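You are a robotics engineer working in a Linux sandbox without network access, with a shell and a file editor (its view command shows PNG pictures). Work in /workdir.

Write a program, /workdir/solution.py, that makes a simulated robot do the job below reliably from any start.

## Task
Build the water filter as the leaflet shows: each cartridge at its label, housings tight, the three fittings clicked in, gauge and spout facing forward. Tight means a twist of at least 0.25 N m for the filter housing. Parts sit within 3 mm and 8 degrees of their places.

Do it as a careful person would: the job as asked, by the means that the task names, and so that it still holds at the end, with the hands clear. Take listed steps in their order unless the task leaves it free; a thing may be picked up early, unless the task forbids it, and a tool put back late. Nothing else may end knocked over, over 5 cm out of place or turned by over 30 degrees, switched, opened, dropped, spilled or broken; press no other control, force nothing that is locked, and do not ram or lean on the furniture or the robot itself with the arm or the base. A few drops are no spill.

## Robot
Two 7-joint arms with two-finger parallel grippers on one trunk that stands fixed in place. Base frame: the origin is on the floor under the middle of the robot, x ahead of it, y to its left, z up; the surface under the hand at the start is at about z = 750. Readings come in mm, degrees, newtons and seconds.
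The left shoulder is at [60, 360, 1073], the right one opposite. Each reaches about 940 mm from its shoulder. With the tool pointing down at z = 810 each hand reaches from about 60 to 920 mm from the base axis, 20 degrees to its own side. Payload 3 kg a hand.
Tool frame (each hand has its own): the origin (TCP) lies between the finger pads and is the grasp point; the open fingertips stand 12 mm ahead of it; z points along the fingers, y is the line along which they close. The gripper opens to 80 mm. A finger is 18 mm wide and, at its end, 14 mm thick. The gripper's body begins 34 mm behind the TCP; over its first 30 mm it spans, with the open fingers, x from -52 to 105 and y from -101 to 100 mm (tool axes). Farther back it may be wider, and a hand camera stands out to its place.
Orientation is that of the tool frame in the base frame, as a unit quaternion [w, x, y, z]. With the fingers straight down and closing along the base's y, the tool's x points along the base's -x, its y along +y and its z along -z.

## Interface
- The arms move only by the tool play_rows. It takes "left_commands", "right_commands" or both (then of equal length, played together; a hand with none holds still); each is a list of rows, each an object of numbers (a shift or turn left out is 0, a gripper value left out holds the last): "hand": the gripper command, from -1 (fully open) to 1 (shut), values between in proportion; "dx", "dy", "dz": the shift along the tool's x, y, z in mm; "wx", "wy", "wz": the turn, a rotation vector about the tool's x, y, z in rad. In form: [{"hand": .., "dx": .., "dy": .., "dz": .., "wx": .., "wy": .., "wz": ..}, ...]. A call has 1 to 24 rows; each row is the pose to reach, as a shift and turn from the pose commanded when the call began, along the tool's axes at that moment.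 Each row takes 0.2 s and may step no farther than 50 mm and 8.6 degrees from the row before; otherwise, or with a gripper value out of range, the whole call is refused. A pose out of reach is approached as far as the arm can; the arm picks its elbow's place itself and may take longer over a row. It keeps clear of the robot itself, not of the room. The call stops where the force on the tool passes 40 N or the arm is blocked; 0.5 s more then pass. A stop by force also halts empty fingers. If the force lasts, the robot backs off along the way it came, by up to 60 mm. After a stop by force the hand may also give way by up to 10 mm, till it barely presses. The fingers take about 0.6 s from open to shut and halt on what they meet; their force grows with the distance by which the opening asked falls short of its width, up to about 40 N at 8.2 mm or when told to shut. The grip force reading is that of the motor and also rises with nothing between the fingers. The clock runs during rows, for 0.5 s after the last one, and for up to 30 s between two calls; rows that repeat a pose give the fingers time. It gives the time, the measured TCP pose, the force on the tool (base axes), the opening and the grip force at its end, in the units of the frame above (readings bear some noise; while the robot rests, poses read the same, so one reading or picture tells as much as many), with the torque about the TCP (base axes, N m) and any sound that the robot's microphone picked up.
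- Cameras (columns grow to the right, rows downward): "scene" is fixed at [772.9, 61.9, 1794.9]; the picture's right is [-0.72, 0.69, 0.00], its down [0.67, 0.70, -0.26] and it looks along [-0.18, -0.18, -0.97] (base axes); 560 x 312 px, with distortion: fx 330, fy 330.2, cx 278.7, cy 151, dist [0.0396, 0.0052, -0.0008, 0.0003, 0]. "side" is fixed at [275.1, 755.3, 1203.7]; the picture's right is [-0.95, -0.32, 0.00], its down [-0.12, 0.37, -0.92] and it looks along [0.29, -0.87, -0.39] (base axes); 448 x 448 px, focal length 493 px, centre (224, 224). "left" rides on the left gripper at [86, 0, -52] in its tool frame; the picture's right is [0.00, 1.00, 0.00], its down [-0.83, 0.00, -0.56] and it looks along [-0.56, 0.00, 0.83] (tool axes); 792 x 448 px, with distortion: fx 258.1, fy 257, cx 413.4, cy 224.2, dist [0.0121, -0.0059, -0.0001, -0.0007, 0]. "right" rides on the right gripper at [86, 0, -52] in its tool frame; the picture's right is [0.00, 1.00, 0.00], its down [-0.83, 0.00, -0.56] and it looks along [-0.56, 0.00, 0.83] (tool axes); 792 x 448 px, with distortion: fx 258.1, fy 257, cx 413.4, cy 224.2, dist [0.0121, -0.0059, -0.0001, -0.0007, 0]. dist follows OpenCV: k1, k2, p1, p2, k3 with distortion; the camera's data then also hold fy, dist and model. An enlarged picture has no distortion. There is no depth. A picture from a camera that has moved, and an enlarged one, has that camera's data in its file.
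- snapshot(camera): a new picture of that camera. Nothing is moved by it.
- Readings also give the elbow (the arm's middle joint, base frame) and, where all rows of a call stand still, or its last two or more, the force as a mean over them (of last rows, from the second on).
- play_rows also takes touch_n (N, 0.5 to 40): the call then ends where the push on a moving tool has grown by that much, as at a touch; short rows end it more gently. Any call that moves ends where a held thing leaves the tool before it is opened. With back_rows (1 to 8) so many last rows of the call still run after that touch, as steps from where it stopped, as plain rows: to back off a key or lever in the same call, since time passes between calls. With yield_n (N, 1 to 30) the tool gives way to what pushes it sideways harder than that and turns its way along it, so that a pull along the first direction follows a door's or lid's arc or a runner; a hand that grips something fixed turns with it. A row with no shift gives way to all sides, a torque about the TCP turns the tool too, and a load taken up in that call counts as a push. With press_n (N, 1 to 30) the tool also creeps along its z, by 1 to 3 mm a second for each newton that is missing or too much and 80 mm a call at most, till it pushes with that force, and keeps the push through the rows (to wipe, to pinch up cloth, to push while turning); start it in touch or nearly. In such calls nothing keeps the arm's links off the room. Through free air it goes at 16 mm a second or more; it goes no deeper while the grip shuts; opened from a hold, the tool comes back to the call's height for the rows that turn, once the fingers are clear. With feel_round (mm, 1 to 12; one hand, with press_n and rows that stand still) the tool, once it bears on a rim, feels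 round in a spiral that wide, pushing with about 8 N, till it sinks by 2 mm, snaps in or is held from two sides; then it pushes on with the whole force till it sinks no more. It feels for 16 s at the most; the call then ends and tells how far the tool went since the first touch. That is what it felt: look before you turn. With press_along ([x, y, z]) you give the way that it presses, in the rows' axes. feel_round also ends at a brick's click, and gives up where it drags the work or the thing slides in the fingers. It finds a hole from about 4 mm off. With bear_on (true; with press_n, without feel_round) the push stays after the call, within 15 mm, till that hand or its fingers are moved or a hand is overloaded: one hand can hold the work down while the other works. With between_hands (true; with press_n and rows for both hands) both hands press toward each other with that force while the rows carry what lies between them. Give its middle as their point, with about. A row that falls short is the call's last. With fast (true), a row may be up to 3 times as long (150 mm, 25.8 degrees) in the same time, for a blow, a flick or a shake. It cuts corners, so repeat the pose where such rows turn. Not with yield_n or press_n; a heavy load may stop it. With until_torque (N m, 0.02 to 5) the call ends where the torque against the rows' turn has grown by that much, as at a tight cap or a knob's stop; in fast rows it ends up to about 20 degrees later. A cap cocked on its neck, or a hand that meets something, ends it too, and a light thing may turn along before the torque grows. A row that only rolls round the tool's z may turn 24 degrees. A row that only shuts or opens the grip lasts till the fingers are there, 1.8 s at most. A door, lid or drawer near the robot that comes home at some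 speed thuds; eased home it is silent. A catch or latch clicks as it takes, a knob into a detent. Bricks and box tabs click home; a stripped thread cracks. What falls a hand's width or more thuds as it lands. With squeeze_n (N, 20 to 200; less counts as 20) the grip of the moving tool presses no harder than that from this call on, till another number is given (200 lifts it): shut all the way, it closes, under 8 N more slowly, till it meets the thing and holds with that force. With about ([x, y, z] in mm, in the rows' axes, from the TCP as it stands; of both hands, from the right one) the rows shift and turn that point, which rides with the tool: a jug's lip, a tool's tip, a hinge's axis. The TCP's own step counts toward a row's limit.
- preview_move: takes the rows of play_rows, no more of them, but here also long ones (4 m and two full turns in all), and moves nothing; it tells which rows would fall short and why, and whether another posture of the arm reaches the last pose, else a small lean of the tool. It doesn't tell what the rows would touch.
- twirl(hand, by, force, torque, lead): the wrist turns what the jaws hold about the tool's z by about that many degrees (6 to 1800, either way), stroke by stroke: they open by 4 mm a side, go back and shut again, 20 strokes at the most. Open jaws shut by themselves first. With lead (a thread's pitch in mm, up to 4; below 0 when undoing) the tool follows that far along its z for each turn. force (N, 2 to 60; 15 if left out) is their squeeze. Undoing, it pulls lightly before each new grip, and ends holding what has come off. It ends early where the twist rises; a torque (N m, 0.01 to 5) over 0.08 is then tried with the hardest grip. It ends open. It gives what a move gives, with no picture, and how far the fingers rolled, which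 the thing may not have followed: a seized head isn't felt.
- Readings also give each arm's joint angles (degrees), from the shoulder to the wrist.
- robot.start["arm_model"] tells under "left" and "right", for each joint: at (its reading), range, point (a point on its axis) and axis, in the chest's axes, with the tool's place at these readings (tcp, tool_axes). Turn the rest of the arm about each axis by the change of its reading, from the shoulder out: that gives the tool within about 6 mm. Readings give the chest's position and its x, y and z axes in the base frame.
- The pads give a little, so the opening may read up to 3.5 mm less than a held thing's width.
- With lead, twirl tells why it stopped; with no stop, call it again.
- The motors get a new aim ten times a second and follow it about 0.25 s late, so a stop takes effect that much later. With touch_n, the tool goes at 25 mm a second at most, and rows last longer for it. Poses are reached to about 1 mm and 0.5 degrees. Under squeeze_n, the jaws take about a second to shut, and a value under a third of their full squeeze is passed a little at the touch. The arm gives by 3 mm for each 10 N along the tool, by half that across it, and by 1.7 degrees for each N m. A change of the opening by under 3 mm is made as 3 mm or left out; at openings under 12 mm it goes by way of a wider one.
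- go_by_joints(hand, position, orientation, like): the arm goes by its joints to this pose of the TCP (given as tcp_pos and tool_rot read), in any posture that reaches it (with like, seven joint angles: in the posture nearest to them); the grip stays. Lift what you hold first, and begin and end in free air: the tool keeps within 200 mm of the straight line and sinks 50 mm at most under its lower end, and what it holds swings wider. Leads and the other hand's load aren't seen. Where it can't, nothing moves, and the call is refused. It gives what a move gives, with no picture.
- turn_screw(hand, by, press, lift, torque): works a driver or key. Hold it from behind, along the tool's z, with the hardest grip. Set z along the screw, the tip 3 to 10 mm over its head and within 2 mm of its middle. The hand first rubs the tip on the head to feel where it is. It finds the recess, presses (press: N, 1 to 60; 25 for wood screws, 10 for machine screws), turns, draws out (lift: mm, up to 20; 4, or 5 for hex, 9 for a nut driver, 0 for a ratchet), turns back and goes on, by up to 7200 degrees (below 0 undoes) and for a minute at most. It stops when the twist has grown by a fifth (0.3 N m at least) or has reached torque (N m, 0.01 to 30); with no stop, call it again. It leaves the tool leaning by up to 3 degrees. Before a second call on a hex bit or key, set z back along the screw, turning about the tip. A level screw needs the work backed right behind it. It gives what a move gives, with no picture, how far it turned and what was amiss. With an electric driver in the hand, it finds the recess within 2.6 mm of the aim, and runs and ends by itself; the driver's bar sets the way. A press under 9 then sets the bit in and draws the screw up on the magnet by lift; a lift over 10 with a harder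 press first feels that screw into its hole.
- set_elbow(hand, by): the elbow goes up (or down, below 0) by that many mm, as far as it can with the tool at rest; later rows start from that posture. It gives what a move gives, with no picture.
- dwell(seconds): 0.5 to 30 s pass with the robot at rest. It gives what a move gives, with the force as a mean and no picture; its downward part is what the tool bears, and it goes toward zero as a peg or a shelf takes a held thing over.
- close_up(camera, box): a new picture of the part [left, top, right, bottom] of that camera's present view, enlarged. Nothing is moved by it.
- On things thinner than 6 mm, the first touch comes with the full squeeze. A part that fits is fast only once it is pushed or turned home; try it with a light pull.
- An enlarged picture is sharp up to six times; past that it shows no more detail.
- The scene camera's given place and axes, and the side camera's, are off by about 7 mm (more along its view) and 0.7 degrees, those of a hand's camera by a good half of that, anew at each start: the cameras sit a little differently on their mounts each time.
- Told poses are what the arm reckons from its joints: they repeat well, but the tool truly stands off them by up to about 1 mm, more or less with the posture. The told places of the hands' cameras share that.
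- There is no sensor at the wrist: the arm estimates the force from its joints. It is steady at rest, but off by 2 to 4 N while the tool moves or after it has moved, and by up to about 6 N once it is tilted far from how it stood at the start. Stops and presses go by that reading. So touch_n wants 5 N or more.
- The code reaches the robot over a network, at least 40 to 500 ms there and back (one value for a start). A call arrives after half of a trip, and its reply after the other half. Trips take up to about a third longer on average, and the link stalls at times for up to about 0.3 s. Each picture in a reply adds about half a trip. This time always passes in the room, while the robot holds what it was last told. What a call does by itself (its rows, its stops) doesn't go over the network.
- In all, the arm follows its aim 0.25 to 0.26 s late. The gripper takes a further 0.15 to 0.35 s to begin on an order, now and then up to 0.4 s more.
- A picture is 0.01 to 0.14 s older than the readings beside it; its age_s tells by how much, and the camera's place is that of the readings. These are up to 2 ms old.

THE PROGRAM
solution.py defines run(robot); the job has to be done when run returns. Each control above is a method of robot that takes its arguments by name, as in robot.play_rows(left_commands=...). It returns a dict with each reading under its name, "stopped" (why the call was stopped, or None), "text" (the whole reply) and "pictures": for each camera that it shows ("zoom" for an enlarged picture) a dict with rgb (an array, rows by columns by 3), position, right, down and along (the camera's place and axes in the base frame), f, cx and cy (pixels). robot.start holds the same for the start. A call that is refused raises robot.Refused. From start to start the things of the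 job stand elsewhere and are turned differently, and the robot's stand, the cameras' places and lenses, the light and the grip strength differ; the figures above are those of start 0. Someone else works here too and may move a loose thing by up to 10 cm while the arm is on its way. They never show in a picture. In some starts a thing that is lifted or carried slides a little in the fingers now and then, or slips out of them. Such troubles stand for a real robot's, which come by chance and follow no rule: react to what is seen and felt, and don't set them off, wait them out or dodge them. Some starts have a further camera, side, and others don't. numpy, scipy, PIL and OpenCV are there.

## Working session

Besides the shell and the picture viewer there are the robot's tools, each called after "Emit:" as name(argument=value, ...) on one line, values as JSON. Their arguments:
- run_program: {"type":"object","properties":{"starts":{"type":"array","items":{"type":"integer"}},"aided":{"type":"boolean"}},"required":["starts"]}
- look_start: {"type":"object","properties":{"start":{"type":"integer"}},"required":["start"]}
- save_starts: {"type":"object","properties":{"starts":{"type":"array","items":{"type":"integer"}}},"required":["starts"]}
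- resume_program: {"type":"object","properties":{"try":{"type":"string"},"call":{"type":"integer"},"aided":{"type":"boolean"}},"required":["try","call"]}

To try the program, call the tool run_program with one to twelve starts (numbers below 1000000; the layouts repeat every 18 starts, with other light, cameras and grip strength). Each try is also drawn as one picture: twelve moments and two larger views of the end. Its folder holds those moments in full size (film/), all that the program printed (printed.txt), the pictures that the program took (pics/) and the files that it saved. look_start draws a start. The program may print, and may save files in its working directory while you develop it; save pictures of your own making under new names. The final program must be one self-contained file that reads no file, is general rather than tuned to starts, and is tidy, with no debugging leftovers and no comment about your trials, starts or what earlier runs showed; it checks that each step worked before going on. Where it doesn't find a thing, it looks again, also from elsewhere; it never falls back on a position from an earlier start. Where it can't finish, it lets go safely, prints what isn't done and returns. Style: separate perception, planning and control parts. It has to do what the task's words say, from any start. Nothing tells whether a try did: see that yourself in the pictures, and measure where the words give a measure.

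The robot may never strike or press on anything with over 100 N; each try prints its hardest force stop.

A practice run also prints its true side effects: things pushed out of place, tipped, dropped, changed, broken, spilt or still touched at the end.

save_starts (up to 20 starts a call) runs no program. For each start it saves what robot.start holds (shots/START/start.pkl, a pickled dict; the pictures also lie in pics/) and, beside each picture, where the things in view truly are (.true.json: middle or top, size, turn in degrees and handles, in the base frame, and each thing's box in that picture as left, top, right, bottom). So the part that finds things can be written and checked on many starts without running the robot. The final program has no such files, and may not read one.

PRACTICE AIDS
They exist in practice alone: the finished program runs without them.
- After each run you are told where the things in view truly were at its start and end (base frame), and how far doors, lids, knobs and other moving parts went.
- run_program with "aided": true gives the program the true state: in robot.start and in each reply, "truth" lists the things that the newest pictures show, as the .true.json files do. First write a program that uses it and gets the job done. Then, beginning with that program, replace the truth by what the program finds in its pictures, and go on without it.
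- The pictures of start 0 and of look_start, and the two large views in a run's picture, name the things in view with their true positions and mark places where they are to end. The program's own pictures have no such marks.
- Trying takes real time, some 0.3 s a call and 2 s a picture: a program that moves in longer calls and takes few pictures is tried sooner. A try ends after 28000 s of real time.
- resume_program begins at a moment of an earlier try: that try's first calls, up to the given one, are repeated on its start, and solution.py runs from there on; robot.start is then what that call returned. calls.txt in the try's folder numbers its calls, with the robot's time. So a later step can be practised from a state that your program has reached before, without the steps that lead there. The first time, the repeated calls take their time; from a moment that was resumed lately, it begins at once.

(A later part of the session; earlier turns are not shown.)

Emit:
run_program(starts=[200,201,202,203,204,205,206,207,208,209,210,211], aided=false)

```text
start 200: the program ran to its end; ended at 1275 s after 657 calls; force stops 0; side effects: none; picture: runs/037_start200/film.png
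truly, at the start (base frame, mm): sealing ring middle [595.0, 50.0, 765.0], turned -90.0 degrees; sediment cartridge middle [871.0, 126.0, 791.0], turned 124.0 degrees; end cap middle [725.0, 260.0, 761.0], turned -90.0 degrees; sealing ring middle [595.0, -35.0, 765.0], turned -90.0 degrees; carbon cartridge middle [730.0, 180.0, 793.0], turned -90.0 degrees; end cap middle [645.0, 265.0, 761.0], turned -90.0 degrees; sealing ring middle [595.0, -120.0, 765.0], turned -90.0 degrees; mineral cartridge middle [810.0, 260.0, 793.0], turned -90.0 degrees; end cap middle [645.0, 180.0, 761.0], turned -90.0 degrees; filter housing middle [800.0, -250.0, 802.0], turned -90.0 degrees; filter housing middle [794.0, -356.0, 783.0], turned -169.0 degrees; filter housing middle [681.0, -310.0, 783.0], turned -145.0 degrees; hose connector middle [554.0, 262.0, 763.0], turned -34.0 degrees; pressure gauge middle [565.0, 220.0, 787.0], turned -90.0 degrees; spout middle [592.0, -270.0, 815.0], turned -90.0 degrees; filter kit board middle [690.0, -35.0, 759.0], turned -90.0 degrees
truly, at the end (base frame, mm): sealing ring middle [758.0, 50.0, 783.0], turned -99.0 degrees; sediment cartridge middle [757.0, 49.0, 833.0], turned 84.0 degrees; end cap middle [757.0, -36.0, 868.0], turned -170.0 degrees; sealing ring middle [758.0, -35.0, 783.0], turned -121.0 degrees; carbon cartridge middle [757.0, -36.0, 833.0], turned -150.0 degrees; end cap middle [757.0, 49.0, 868.0], turned -130.0 degrees; sealing ring middle [757.0, -121.0, 783.0], turned -93.0 degrees; mineral cartridge middle [757.0, -121.0, 833.0], turned -60.0 degrees; end cap middle [757.0, -122.0, 868.0], turned -73.0 degrees; filter housing middle [758.0, 49.0, 833.0], turned -72.0 degrees; filter housing middle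 [757.0, -121.0, 833.0], turned -81.0 degrees; filter housing middle [757.0, -36.0, 833.0], turned -93.0 degrees; hose connector middle [724.0, 104.0, 805.0], turned 97.0 degrees; pressure gauge middle [778.0, 104.0, 813.0], turned -91.0 degrees; spout middle [697.0, -176.0, 842.0], turned -90.0 degrees
truly, parts that move: red hot water paddle turns from 0 (shut) to 20 (open) degrees: -0 at the start, -0 to -0 on the way, -0 at the end
Setback: the fingers did not close on the housing.
Setback: a part slipped out of the fingers.
The water filter is built.

start 201: the program ran to its end; ended at 928 s after 566 calls; force stops 1, the hardest at 40 N; side effects: none; picture: runs/037_start201/film.png
truly, at the start (base frame, mm): sealing ring middle [495.0, 150.0, 765.0], turned -90.0 degrees; sediment cartridge middle [750.0, 221.0, 793.0], turned 136.0 degrees; end cap middle [632.0, 370.0, 761.0], turned 87.0 degrees; sealing ring middle [495.0, 65.0, 765.0], turned -90.0 degrees; carbon cartridge middle [630.0, 280.0, 793.0], turned -90.0 degrees; end cap middle [560.0, 354.0, 761.0], turned -30.0 degrees; sealing ring middle [495.0, -20.0, 765.0], turned -90.0 degrees; mineral cartridge middle [710.0, 360.0, 793.0], turned -90.0 degrees; end cap middle [544.0, 220.0, 761.0], turned -170.0 degrees; filter housing middle [700.0, -150.0, 802.0], turned -90.0 degrees; filter housing middle [730.0, -232.0, 783.0], turned -87.0 degrees; filter housing middle [584.0, -190.0, 783.0], turned 21.0 degrees; hose connector middle [568.0, 292.0, 763.0], turned 11.0 degrees; pressure gauge middle [465.0, 320.0, 787.0], turned -90.0 degrees; spout middle [492.0, -170.0, 815.0], turned -90.0 degrees; filter kit board middle [590.0, 65.0, 759.0], turned -90.0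 degrees
truly, at the end (base frame, mm): sealing ring middle [657.0, -21.0, 783.0], turned -99.0 degrees; sediment cartridge middle [657.0, 149.0, 833.0], turned 106.0 degrees; end cap middle [656.0, -21.0, 868.0], turned 48.0 degrees; sealing ring middle [658.0, 150.0, 783.0], turned -77.0 degrees; carbon cartridge middle [657.0, 64.0, 833.0], turned -120.0 degrees; end cap middle [657.0, 64.0, 868.0], turned -130.0 degrees; sealing ring middle [658.0, 64.0, 783.0], turned -77.0 degrees; mineral cartridge middle [656.0, -21.0, 833.0], turned -120.0 degrees; end cap middle [656.0, 149.0, 868.0], turned 149.0 degrees; filter housing middle [657.0, 149.0, 833.0], turned -96.0 degrees; filter housing middle [657.0, -21.0, 833.0], turned -61.0 degrees; filter housing middle [657.0, 64.0, 833.0], turned -78.0 degrees; hose connector middle [624.0, 204.0, 805.0], turned 88.0 degrees; pressure gauge middle [678.0, 204.0, 813.0], turned -90.0 degrees; spout middle [596.0, -75.0, 842.0], turned -91.0 degrees; spray bottle trigger middle [680.0, -558.0, 975.0], turned to -0.0 degrees (shut 0.0, open 20.0)
truly, parts that move: spray bottle trigger turns from 0 (shut) to 20 (open) degrees: -0 at the start, -0 to -0 on the way, -0 at the end; red hot water paddle turns from 0 (shut) to 20 (open) degrees: -0 at the start, -0 to -0 on the way, -0 at the end
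The water filter is built.

start 202: the program ran to its end; ended at 1346 s after 698 calls; force stops 0; side effects: none; picture: runs/037_start202/film.png
truly, at the start (base frame, mm): sealing ring middle [645.0, 100.0, 765.0], turned -90.0 degrees; sediment cartridge middle [922.0, 216.0, 791.0], turned 156.0 degrees; end cap middle [775.0, 310.0, 761.0], turned -90.0 degrees; sealing ring middle [645.0, 15.0, 765.0], turned -90.0 degrees; carbon cartridge middle [780.0, 230.0, 793.0], turned -90.0 degrees; end cap middle [695.0, 315.0, 761.0], turned -90.0 degrees; sealing ring middle [645.0, -70.0, 765.0], turned -90.0 degrees; mineral cartridge middle [860.0, 310.0, 793.0], turned -90.0 degrees; end cap middle [695.0, 230.0, 761.0], turned -90.0 degrees; filter housing middle [850.0, -200.0, 802.0], turned -90.0 degrees; filter housing middle [854.0, -271.0, 783.0], turned -27.0 degrees; filter housing middle [770.0, -242.0, 802.0], turned -90.0 degrees; hose connector middle [613.0, 217.0, 763.0], turned 82.0 degrees; pressure gauge middle [634.0, 322.0, 763.0], turned 78.0 degrees; spout middle [642.0, -220.0, 815.0], turned -90.0 degrees; filter kit board middle [740.0, 15.0, 759.0], turned -90.0 degrees
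truly, at the end (base frame, mm): sealing ring middle [807.0, 15.0, 783.0], turned -42.0 degrees; sediment cartridge middle [808.0, 101.0, 833.0], turned 86.0 degrees; end cap middle [807.0, -70.0, 868.0], turned -70.0 degrees; sealing ring middle [807.0, 99.0, 783.0], turned -82.0 degrees; carbon cartridge middle [807.0, 15.0, 833.0], turned -120.0 degrees; end cap middle [808.0, 100.0, 868.0], turned -140.0 degrees; sealing ring middle [807.0, -69.0, 783.0], turned -60.0 degrees; mineral cartridge middle [807.0, -69.0, 833.0], turned -60.0 degrees; end cap middle [807.0, 16.0, 868.0], turned -30.0 degrees; filter housing middle [807.0, 15.0, 833.0], turned -90.0 degrees; filter housing middle [807.0, -70.0, 833.0], turned -61.0 degrees; filter housing middle [807.0, 100.0, 833.0], turned -98.0 degrees; hose connector middle [773.0, 155.0, 805.0], turned 131.0 degrees; pressure gauge middle [827.0, 155.0, 813.0], turned -91.0 degrees; spout middle [747.0, -125.0, 842.0], turned -90.0 degrees
truly, parts that move: red hot water paddle turns from 0 (shut) to 20 (open) degrees: -0 at the start, -0 to -0 on the way, -0 at the end
Setback: the fingers did not close on the gauge.
The water filter is built.

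start 203: the program ran to its end; ended at 1430 s after 752 calls; force stops 0; side effects: none; picture: runs/037_start203/film.png
truly, at the start (base frame, mm): sealing ring middle [595.0, 50.0, 765.0], turned -90.0 degrees; sediment cartridge middle [840.0, 144.0, 793.0], turned 147.0 degrees; end cap middle [725.0, 260.0, 761.0], turned -90.0 degrees; sealing ring middle [595.0, -35.0, 765.0], turned -90.0 degrees; carbon cartridge middle [730.0, 180.0, 793.0], turned -90.0 degrees; end cap middle [645.0, 265.0, 761.0], turned -90.0 degrees; sealing ring middle [595.0, -120.0, 765.0], turned -90.0 degrees; mineral cartridge middle [810.0, 260.0, 793.0], turned -90.0 degrees; end cap middle [609.0, 134.0, 761.0], turned -140.0 degrees; filter housing middle [817.0, -258.0, 783.0], turned -65.0 degrees; filter housing middle [800.0, -335.0, 802.0], turned -90.0 degrees; filter housing middle [702.0, -316.0, 783.0], turned 41.0 degrees; hose connector middle [597.0, 203.0, 763.0], turned -80.0 degrees; pressure gauge middle [558.0, 255.0, 763.0], turned -102.0 degrees; spout middle [592.0, -270.0, 815.0], turned -90.0 degrees; spray bottle trigger middle [780.0, -658.0, 975.0], turned to -0.0 degrees (shut 0.0, open 20.0)
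truly, at the end (base frame, mm): sealing ring middle [758.0, 49.0, 783.0], turned -99.0 degrees; sediment cartridge middle [757.0, 48.0, 833.0], turned 128.0 degrees; end cap middle [757.0, -37.0, 868.0], turned -171.0 degrees; sealing ring middle [758.0, -36.0, 783.0], turned -121.0 degrees; carbon cartridge middle [757.0, -36.0, 833.0], turned -60.0 degrees; end cap middle [757.0, 48.0, 868.0], turned -150.0 degrees; sealing ring middle [758.0, -122.0, 783.0], turned -93.0 degrees; mineral cartridge middle [757.0, -121.0, 833.0], turned -59.0 degrees; end cap middle [758.0, -121.0, 868.0], turned -111.0 degrees; filter housing middle [758.0, -121.0, 833.0], turned -88.0 degrees; filter housing middle [758.0, 49.0, 833.0], turned -48.0 degrees; filter housing middle [758.0, -36.0, 833.0], turned -78.0 degrees; hose connector middle [724.0, 104.0, 805.0], turned 154.0 degrees; pressure gauge middle [778.0, 104.0, 813.0], turned -90.0 degrees; spout middle [697.0, -177.0, 842.0], turned -89.0 degrees
truly, parts that move: spray bottle trigger turns from 0 (shut) to 20 (open) degrees: -0 at the start, -0 to -0 on the way, -0 at the end; red hot water paddle turns from 0 (shut) to 20 (open) degrees: -0 at the start, -0 to -0 on the way, -0 at the end
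Setback: the carbon is not where it was.
Setback: a part slipped out of the fingers.
Setback: a part slipped out of the fingers.
The water filter is built.

start 204: the program ran to its end; ended at 1079 s after 576 calls; force stops 0; side effects: none; picture: runs/037_start204/film.png
truly, at the start (base frame, mm): sealing ring middle [645.0, 150.0, 765.0], turned -90.0 degrees; sediment cartridge middle [886.0, 238.0, 793.0], turned 3.0 degrees; end cap middle [791.0, 353.0, 761.0], turned 103.0 degrees; sealing ring middle [645.0, 65.0, 765.0], turned -90.0 degrees; carbon cartridge middle [780.0, 280.0, 793.0], turned -90.0 degrees; end cap middle [695.0, 365.0, 761.0], turned -90.0 degrees; sealing ring middle [645.0, -20.0, 765.0], turned -90.0 degrees; mineral cartridge middle [860.0, 360.0, 793.0], turned -90.0 degrees; end cap middle [695.0, 280.0, 761.0], turned -90.0 degrees; filter housing middle [850.0, -150.0, 802.0], turned -90.0 degrees; filter housing middle [850.0, -235.0, 802.0], turned -90.0 degrees; filter housing middle [770.0, -192.0, 802.0], turned -90.0 degrees; hose connector middle [627.0, 215.0, 763.0], turned -94.0 degrees; pressure gauge middle [615.0, 320.0, 787.0], turned -90.0 degrees; spout middle [642.0, -170.0, 815.0], turned -90.0 degrees; filter kit board middle [740.0, 65.0, 759.0], turned -90.0 degrees
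truly, at the end (base frame, mm): sealing ring middle [808.0, 148.0, 783.0], turned -117.0 degrees; sediment cartridge middle [807.0, 148.0, 833.0], turned -26.0 degrees; end cap middle [806.0, -21.0, 868.0], turned 113.0 degrees; sealing ring middle [807.0, -22.0, 783.0], turned -138.0 degrees; carbon cartridge middle [807.0, 63.0, 833.0], turned -120.0 degrees; end cap middle [807.0, 63.0, 868.0], turned -10.0 degrees; sealing ring middle [807.0, 64.0, 783.0], turned -78.0 degrees; mineral cartridge middle [807.0, -21.0, 833.0], turned -120.0 degrees; end cap middle [807.0, 148.0, 868.0], turned 140.0 degrees; filter housing middle [807.0, -21.0, 833.0], turned -100.0 degrees; filter housing middle [807.0, 64.0, 833.0], turned -108.0 degrees; filter housing middle [808.0, 149.0, 833.0], turned -89.0 degrees; hose connector middle [774.0, 204.0, 805.0], turned 99.0 degrees; pressure gauge middle [828.0, 203.0, 813.0], turned -91.0 degrees; spout middle [747.0, -76.0, 842.0], turned -90.0 degrees; spray bottle trigger middle [830.0, -558.0, 975.0], turned to -0.0 degrees (shut 0.0, open 20.0)
truly, parts that move: spray bottle trigger turns from 0 (shut) to 20 (open) degrees: -0 at the start, -0 to -0 on the way, -0 at the end; red hot water paddle turns from 0 (shut) to 20 (open) degrees: -0 at the start, -0 to -0 on the way, -0 at the end
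The water filter is built.

start 205: the program ran to its end; ended at 1125 s after 633 calls; force stops 2, the hardest at 40 N; side effects: none; picture: runs/037_start205/film.png
truly, at the start (base frame, mm): sealing ring middle [495.0, 100.0, 765.0], turned -90.0 degrees; sediment cartridge middle [859.0, 197.0, 788.0], turned -163.0 degrees; end cap middle [641.0, 283.0, 761.0], turned -58.0 degrees; sealing ring middle [495.0, 15.0, 765.0], turned -90.0 degrees; carbon cartridge middle [613.0, 213.0, 793.0], turned 92.0 degrees; end cap middle [545.0, 315.0, 761.0], turned -90.0 degrees; sealing ring middle [495.0, -70.0, 765.0], turned -90.0 degrees; mineral cartridge middle [710.0, 310.0, 793.0], turned -90.0 degrees; end cap middle [535.0, 244.0, 761.0], turned 43.0 degrees; filter housing middle [700.0, -200.0, 802.0], turned -90.0 degrees; filter housing middle [700.0, -285.0, 802.0], turned -90.0 degrees; filter housing middle [600.0, -269.0, 783.0], turned -47.0 degrees; hose connector middle [494.0, 154.0, 763.0], turned -106.0 degrees; pressure gauge middle [429.0, 290.0, 763.0], turned 14.0 degrees; spout middle [493.0, -220.0, 815.0], turned -90.0 degrees; filter base middle [641.0, 15.0, 783.0], turned -90.0 degrees
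truly, at the end (base frame, mm): sealing ring middle [657.0, -70.0, 783.0], turned -32.0 degrees; sediment cartridge middle [657.0, 100.0, 833.0], turned 148.0 degrees; end cap middle [658.0, -70.0, 868.0], turned -58.0 degrees; sealing ring middle [658.0, 99.0, 783.0], turned -68.0 degrees; carbon cartridge middle [657.0, 15.0, 833.0], turned 62.0 degrees; end cap middle [657.0, 100.0, 868.0], turned -130.0 degrees; sealing ring middle [658.0, 15.0, 783.0], turned -97.0 degrees; mineral cartridge middle [657.0, -70.0, 833.0], turned -130.0 degrees; end cap middle [657.0, 14.0, 868.0], turned 63.0 degrees; filter housing middle [658.0, 100.0, 833.0], turned -98.0 degrees; filter housing middle [657.0, 15.0, 833.0], turned -57.0 degrees; filter housing middle [657.0, -70.0, 833.0], turned -71.0 degrees; hose connector middle [624.0, 155.0, 805.0], turned 99.0 degrees; pressure gauge middle [678.0, 155.0, 813.0], turned -90.0 degrees; spout middle [597.0, -126.0, 842.0], turned -90.0 degrees; spray bottle trigger middle [681.0, -607.0, 975.0], turned to -0.0 degrees (shut 0.0, open 20.0)
truly, parts that move: spray bottle trigger turns from 0 (shut) to 20 (open) degrees: -0 at the start, -0 to -0 on the way, -0 at the end; red hot water paddle turns from 0 (shut) to 20 (open) degrees: -0 at the start, -0 to -0 on the way, -0 at the end
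Setback: the left arm met something on its way.
The water filter is built.

start 206: the program ran to its end; ended at 1054 s after 624 calls; force stops 0; side effects: none; picture: runs/037_start206/film.png
truly, at the start (base frame, mm): sealing ring middle [595.0, 150.0, 765.0], turned -90.0 degrees; sediment cartridge middle [874.0, 263.0, 791.0], turned 127.0 degrees; end cap middle [744.0, 362.0, 761.0], turned 119.0 degrees; sealing ring middle [595.0, 65.0, 765.0], turned -90.0 degrees; carbon cartridge middle [716.0, 291.0, 793.0], turned -9.0 degrees; end cap middle [645.0, 365.0, 761.0], turned -90.0 degrees; sealing ring middle [595.0, -20.0, 765.0], turned -90.0 degrees; mineral cartridge middle [810.0, 360.0, 793.0], turned -90.0 degrees; end cap middle [645.0, 280.0, 761.0], turned -90.0 degrees; filter housing middle [800.0, -150.0, 802.0], turned -90.0 degrees; filter housing middle [800.0, -235.0, 802.0], turned -90.0 degrees; filter housing middle [678.0, -206.0, 783.0], turned 113.0 degrees; hose connector middle [627.0, 203.0, 763.0], turned -9.0 degrees; pressure gauge middle [592.0, 311.0, 763.0], turned -25.0 degrees; spout middle [592.0, -170.0, 815.0], turned -90.0 degrees; old toothbrush middle [780.0, -410.0, 758.0], turned -86.0 degrees
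truly, at the end (base frame, mm): sealing ring middle [760.0, 149.0, 783.0], turned -89.0 degrees; sediment cartridge middle [759.0, 149.0, 833.0], turned 78.0 degrees; end cap middle [758.0, -21.0, 868.0], turned 79.0 degrees; sealing ring middle [759.0, 64.0, 783.0], turned -86.0 degrees; carbon cartridge middle [759.0, 64.0, 833.0], turned -39.0 degrees; end cap middle [759.0, 64.0, 868.0], turned -170.0 degrees; sealing ring middle [759.0, -20.0, 783.0], turned -56.0 degrees; mineral cartridge middle [758.0, -21.0, 833.0], turned -120.0 degrees; end cap middle [758.0, 149.0, 868.0], turned -90.0 degrees; filter housing middle [759.0, 64.0, 833.0], turned -108.0 degrees; filter housing middle [759.0, 149.0, 833.0], turned -119.0 degrees; filter housing middle [759.0, -21.0, 833.0], turned -172.0 degrees; hose connector middle [726.0, 203.0, 805.0], turned 100.0 degrees; pressure gauge middle [779.0, 204.0, 813.0], turned -90.0 degrees; spout middle [698.0, -76.0, 842.0], turned -90.0 degrees; spray bottle trigger middle [780.0, -558.0, 975.0], turned to -0.0 degrees (shut 0.0, open 20.0)
truly, parts that move: spray bottle trigger turns from 0 (shut) to 20 (open) degrees: -0 at the start, -0 to -0 on the way, -0 at the end; red hot water paddle turns from 0 (shut) to 20 (open) degrees: -0 at the start, -0 to -0 on the way, -0 at the end
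Setback: a part slipped out of the fingers.
The water filter is built.

start 207: the program ran to its end; ended at 1293 s after 749 calls; force stops 0; side effects: none; picture: runs/037_start207/film.png
truly, at the start (base frame, mm): sealing ring middle [545.0, 100.0, 765.0], turned -90.0 degrees; sediment cartridge middle [822.0, 248.0, 791.0], turned 177.0 degrees; end cap middle [566.0, 219.0, 761.0], turned 128.0 degrees; sealing ring middle [545.0, 15.0, 765.0], turned -90.0 degrees; carbon cartridge middle [680.0, 230.0, 793.0], turned -90.0 degrees; end cap middle [595.0, 315.0, 761.0], turned -90.0 degrees; sealing ring middle [545.0, -70.0, 765.0], turned -90.0 degrees; mineral cartridge middle [760.0, 310.0, 793.0], turned -90.0 degrees; end cap middle [489.0, 201.0, 761.0], turned -154.0 degrees; filter housing middle [750.0, -200.0, 802.0], turned -90.0 degrees; filter housing middle [750.0, -285.0, 802.0], turned -90.0 degrees; filter housing middle [670.0, -242.0, 802.0], turned -90.0 degrees; hose connector middle [548.0, -148.0, 763.0], turned 34.0 degrees; pressure gauge middle [480.0, 266.0, 763.0], turned 28.0 degrees; spout middle [542.0, -220.0, 815.0], turned -90.0 degrees; filter base middle [692.0, 15.0, 783.0], turned -90.0 degrees
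truly, at the end (base frame, mm): sealing ring middle [707.0, 99.0, 783.0], turned -82.0 degrees; sediment cartridge middle [706.0, 99.0, 833.0], turned 149.0 degrees; end cap middle [705.0, 15.0, 868.0], turned 79.0 degrees; sealing ring middle [706.0, 14.0, 783.0], turned -88.0 degrees; carbon cartridge middle [706.0, 14.0, 833.0], turned -120.0 degrees; end cap middle [706.0, -71.0, 868.0], turned -30.0 degrees; sealing ring middle [706.0, -70.0, 783.0], turned -90.0 degrees; mineral cartridge middle [706.0, -71.0, 833.0], turned -120.0 degrees; end cap middle [705.0, 99.0, 868.0], turned -144.0 degrees; filter housing middle [706.0, 14.0, 833.0], turned -98.0 degrees; filter housing middle [706.0, -71.0, 833.0], turned -61.0 degrees; filter housing middle [706.0, 99.0, 833.0], turned -69.0 degrees; hose connector middle [672.0, 154.0, 805.0], turned 160.0 degrees; pressure gauge middle [726.0, 154.0, 813.0], turned -90.0 degrees; spout middle [647.0, -131.0, 842.0], turned -79.0 degrees; spray bottle trigger middle [730.0, -608.0, 975.0], turned to -0.0 degrees (shut 0.0, open 20.0)
truly, parts that move: red hot water paddle turns from 0 (shut) to 20 (open) degrees: -0 at the start, -0 to -0 on the way, -0 at the end; spray bottle trigger turns from 0 (shut) to 20 (open) degrees: -0 at the start, -0 to -0 on the way, -0 at the end
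Setback: a part slipped out of the fingers.
Setback: the fingers did not close on the housing.
Setback: the spout does not go into its place.
Setback: no spout is seen where a hand can take it.
The water filter is built.

start 208: the program ran to its end; ended at 1039 s after 600 calls; force stops 0; side effects: none; picture: runs/037_start208/film.png
truly, at the start (base frame, mm): sealing ring middle [595.0, 50.0, 765.0], turned -90.0 degrees; sediment cartridge middle [872.0, 114.0, 791.0], turned -90.0 degrees; end cap middle [759.0, 264.0, 761.0], turned 24.0 degrees; sealing ring middle [595.0, -35.0, 765.0], turned -90.0 degrees; carbon cartridge middle [720.0, 198.0, 793.0], turned -2.0 degrees; end cap middle [639.0, 246.0, 761.0], turned 13.0 degrees; sealing ring middle [595.0, -120.0, 765.0], turned -90.0 degrees; mineral cartridge middle [826.0, 263.0, 793.0], turned 172.0 degrees; end cap middle [536.0, 183.0, 761.0], turned -1.0 degrees; filter housing middle [800.0, -250.0, 802.0], turned -90.0 degrees; filter housing middle [800.0, -335.0, 802.0], turned -90.0 degrees; filter housing middle [713.0, -308.0, 783.0], turned -133.0 degrees; hose connector middle [544.0, -10.0, 763.0], turned -49.0 degrees; pressure gauge middle [559.0, 257.0, 763.0], turned -141.0 degrees; spout middle [592.0, -270.0, 815.0], turned -90.0 degrees; spray bottle trigger middle [780.0, -658.0, 975.0], turned to -0.0 degrees (shut 0.0, open 20.0)
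truly, at the end (base frame, mm): sealing ring middle [760.0, 50.0, 783.0], turned -80.0 degrees; sediment cartridge middle [759.0, 51.0, 833.0], turned -132.0 degrees; end cap middle [760.0, -35.0, 868.0], turned -16.0 degrees; sealing ring middle [760.0, -34.0, 783.0], turned -127.0 degrees; carbon cartridge middle [760.0, -34.0, 833.0], turned 7.0 degrees; end cap middle [759.0, 50.0, 868.0], turned -27.0 degrees; sealing ring middle [760.0, -119.0, 783.0], turned -99.0 degrees; mineral cartridge middle [759.0, -119.0, 833.0], turned -148.0 degrees; end cap middle [759.0, -119.0, 868.0], turned -42.0 degrees; filter housing middle [760.0, 51.0, 833.0], turned -100.0 degrees; filter housing middle [759.0, -34.0, 833.0], turned -51.0 degrees; filter housing middle [759.0, -119.0, 833.0], turned -64.0 degrees; hose connector middle [726.0, 106.0, 805.0], turned 122.0 degrees; pressure gauge middle [780.0, 106.0, 813.0], turned 90.0 degrees; spout middle [699.0, -174.0, 842.0], turned -91.0 degrees
truly, parts that move: spray bottle trigger turns from 0 (shut) to 20 (open) degrees: -0 at the start, -0 to -0 on the way, -0 at the end; red hot water paddle turns from 0 (shut) to 20 (open) degrees: -0 at the start, -0 to -0 on the way, -0 at the end
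The water filter is built.

start 209: the program ran to its end; ended at 1050 s after 578 calls; force stops 0; side effects: none; picture: runs/037_start209/film.png
truly, at the start (base frame, mm): sealing ring middle [495.0, 100.0, 765.0], turned -90.0 degrees; sediment cartridge middle [776.0, 194.0, 791.0], turned 78.0 degrees; end cap middle [625.0, 310.0, 761.0], turned -90.0 degrees; sealing ring middle [495.0, 15.0, 765.0], turned -90.0 degrees; carbon cartridge middle [630.0, 230.0, 793.0], turned -90.0 degrees; end cap middle [547.0, 299.0, 761.0], turned 132.0 degrees; sealing ring middle [495.0, -70.0, 765.0], turned -90.0 degrees; mineral cartridge middle [710.0, 310.0, 793.0], turned -90.0 degrees; end cap middle [545.0, 230.0, 761.0], turned -90.0 degrees; filter housing middle [700.0, -200.0, 802.0], turned -90.0 degrees; filter housing middle [727.0, -319.0, 782.0], turned -1.0 degrees; filter housing middle [559.0, -277.0, 783.0], turned -91.0 degrees; hose connector middle [541.0, 170.0, 763.0], turned 101.0 degrees; pressure gauge middle [465.0, 270.0, 787.0], turned -90.0 degrees; spout middle [492.0, -220.0, 815.0], turned -90.0 degrees; filter base middle [642.0, 15.0, 783.0], turned -90.0 degrees
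truly, at the end (base frame, mm): sealing ring middle [657.0, -72.0, 783.0], turned -60.0 degrees; sediment cartridge middle [658.0, 99.0, 833.0], turned 48.0 degrees; end cap middle [658.0, -72.0, 868.0], turned -130.0 degrees; sealing ring middle [658.0, 99.0, 783.0], turned -70.0 degrees; carbon cartridge middle [658.0, 14.0, 833.0], turned -120.0 degrees; end cap middle [658.0, 98.0, 868.0], turned 113.0 degrees; sealing ring middle [658.0, 15.0, 783.0], turned -94.0 degrees; mineral cartridge middle [657.0, -71.0, 833.0], turned -130.0 degrees; end cap middle [658.0, 14.0, 868.0], turned -81.0 degrees; filter housing middle [658.0, 99.0, 833.0], turned -29.0 degrees; filter housing middle [657.0, -71.0, 833.0], turned -71.0 degrees; filter housing middle [658.0, 14.0, 833.0], turned -77.0 degrees; hose connector middle [624.0, 154.0, 805.0], turned 122.0 degrees; pressure gauge middle [678.0, 154.0, 813.0], turned -90.0 degrees; spout middle [597.0, -126.0, 842.0], turned -90.0 degrees; spray bottle trigger middle [680.0, -608.0, 975.0], turned to -0.0 degrees (shut 0.0, open 20.0)
truly, parts that move: spray bottle trigger turns from 0 (shut) to 20 (open) degrees: -0 at the start, -0 to -0 on the way, -0 at the end; red hot water paddle turns from 0 (shut) to 20 (open) degrees: -0 at the start, -0 to -0 on the way, -0 at the end
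The water filter is built.

start 210: the program ran to its end; ended at 1121 s after 571 calls; force stops 0; side effects: none; picture: runs/037_start210/film.png
truly, at the start (base frame, mm): sealing ring middle [595.0, 150.0, 765.0], turned -90.0 degrees; sediment cartridge middle [905.0, 286.0, 788.0], turned 30.0 degrees; end cap middle [732.0, 370.0, 761.0], turned 0.0 degrees; sealing ring middle [595.0, 65.0, 765.0], turned -90.0 degrees; carbon cartridge middle [742.0, 294.0, 793.0], turned 118.0 degrees; end cap middle [645.0, 365.0, 761.0], turned -90.0 degrees; sealing ring middle [595.0, -20.0, 765.0], turned -90.0 degrees; mineral cartridge middle [810.0, 360.0, 793.0], turned -90.0 degrees; end cap middle [645.0, 280.0, 761.0], turned -90.0 degrees; filter housing middle [800.0, -150.0, 802.0], turned -90.0 degrees; filter housing middle [800.0, -235.0, 802.0], turned -90.0 degrees; filter housing middle [709.0, -213.0, 783.0], turned 145.0 degrees; hose connector middle [662.0, 221.0, 763.0], turned -48.0 degrees; pressure gauge middle [565.0, 320.0, 787.0], turned -90.0 degrees; spout middle [593.0, -170.0, 815.0], turned -90.0 degrees; filter kit board middle [690.0, 65.0, 759.0], turned -90.0 degrees
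truly, at the end (base frame, mm): sealing ring middle [759.0, 150.0, 783.0], turned -91.0 degrees; sediment cartridge middle [758.0, 150.0, 833.0], turned -30.0 degrees; end cap middle [757.0, -21.0, 868.0], turned 0.0 degrees; sealing ring middle [758.0, 64.0, 783.0], turned -81.0 degrees; carbon cartridge middle [757.0, 64.0, 833.0], turned 88.0 degrees; end cap middle [759.0, 150.0, 868.0], turned -130.0 degrees; sealing ring middle [758.0, -20.0, 783.0], turned -140.0 degrees; mineral cartridge middle [758.0, -20.0, 833.0], turned -120.0 degrees; end cap middle [757.0, 65.0, 868.0], turned -70.0 degrees; filter housing middle [758.0, 65.0, 833.0], turned -99.0 degrees; filter housing middle [758.0, 150.0, 833.0], turned -117.0 degrees; filter housing middle [757.0, -20.0, 833.0], turned -72.0 degrees; hose connector middle [724.0, 205.0, 805.0], turned 123.0 degrees; pressure gauge middle [778.0, 205.0, 813.0], turned -91.0 degrees; spout middle [697.0, -75.0, 842.0], turned -90.0 degrees; spray bottle trigger middle [781.0, -557.0, 975.0], turned to -0.0 degrees (shut 0.0, open 20.0)
truly, parts that move: spray bottle trigger turns from 0 (shut) to 20 (open) degrees: -0 at the start, -0 to -0 on the way, -0 at the end; red hot water paddle turns from 0 (shut) to 20 (open) degrees: -0 at the start, -0 to -0 on the way, -0 at the end
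The water filter is built.

start 211: the program ran to its end; ended at 1214 s after 559 calls; force stops 0; side effects: none; picture: runs/037_start211/film.png
truly, at the start (base frame, mm): sealing ring middle [495.0, 150.0, 765.0], turned -90.0 degrees; sediment cartridge middle [770.0, 275.0, 792.0], turned -78.0 degrees; end cap middle [604.0, 362.0, 761.0], turned 0.0 degrees; sealing ring middle [495.0, 65.0, 765.0], turned -90.0 degrees; carbon cartridge middle [598.0, 274.0, 793.0], turned -113.0 degrees; end cap middle [545.0, 365.0, 761.0], turned -90.0 degrees; sealing ring middle [495.0, -20.0, 765.0], turned -90.0 degrees; mineral cartridge middle [727.0, 368.0, 793.0], turned -66.0 degrees; end cap middle [528.0, 296.0, 761.0], turned 5.0 degrees; filter housing middle [700.0, -150.0, 802.0], turned -90.0 degrees; filter housing middle [715.0, -218.0, 783.0], turned -179.0 degrees; filter housing middle [620.0, -192.0, 802.0], turned -90.0 degrees; hose connector middle [436.0, 219.0, 763.0], turned -45.0 degrees; pressure gauge middle [465.0, 320.0, 787.0], turned -90.0 degrees; spout middle [492.0, -170.0, 815.0], turned -90.0 degrees; filter base middle [642.0, 65.0, 783.0], turned -90.0 degrees
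truly, at the end (base frame, mm): sealing ring middle [657.0, -20.0, 783.0], turned -111.0 degrees; sediment cartridge middle [657.0, 151.0, 833.0], turned -108.0 degrees; end cap middle [656.0, -20.0, 868.0], turned -39.0 degrees; sealing ring middle [657.0, 151.0, 783.0], turned -75.0 degrees; carbon cartridge middle [656.0, 66.0, 833.0], turned -144.0 degrees; end cap middle [656.0, 66.0, 868.0], turned 160.0 degrees; sealing ring middle [657.0, 65.0, 783.0], turned -76.0 degrees; mineral cartridge middle [656.0, -19.0, 833.0], turned -96.0 degrees; end cap middle [656.0, 151.0, 868.0], turned -50.0 degrees; filter housing middle [657.0, 150.0, 833.0], turned -98.0 degrees; filter housing middle [657.0, -20.0, 833.0], turned -38.0 degrees; filter housing middle [657.0, 65.0, 833.0], turned -68.0 degrees; hose connector middle [623.0, 205.0, 805.0], turned 98.0 degrees; pressure gauge middle [677.0, 205.0, 813.0], turned -90.0 degrees; spout middle [596.0, -75.0, 842.0], turned -90.0 degrees; spray bottle trigger middle [680.0, -558.0, 975.0], turned to -0.0 degrees (shut 0.0, open 20.0)
truly, parts that move: spray bottle trigger turns from 0 (shut) to 20 (open) degrees: -0 at the start, -0 to -0 on the way, -0 at the end; red hot water paddle turns from 0 (shut) to 20 (open) degrees: -0 at the start, -0 to -0 on the way, -0 at the end
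Setback: the fingers met something beside the housing.
The water filter is built.
```

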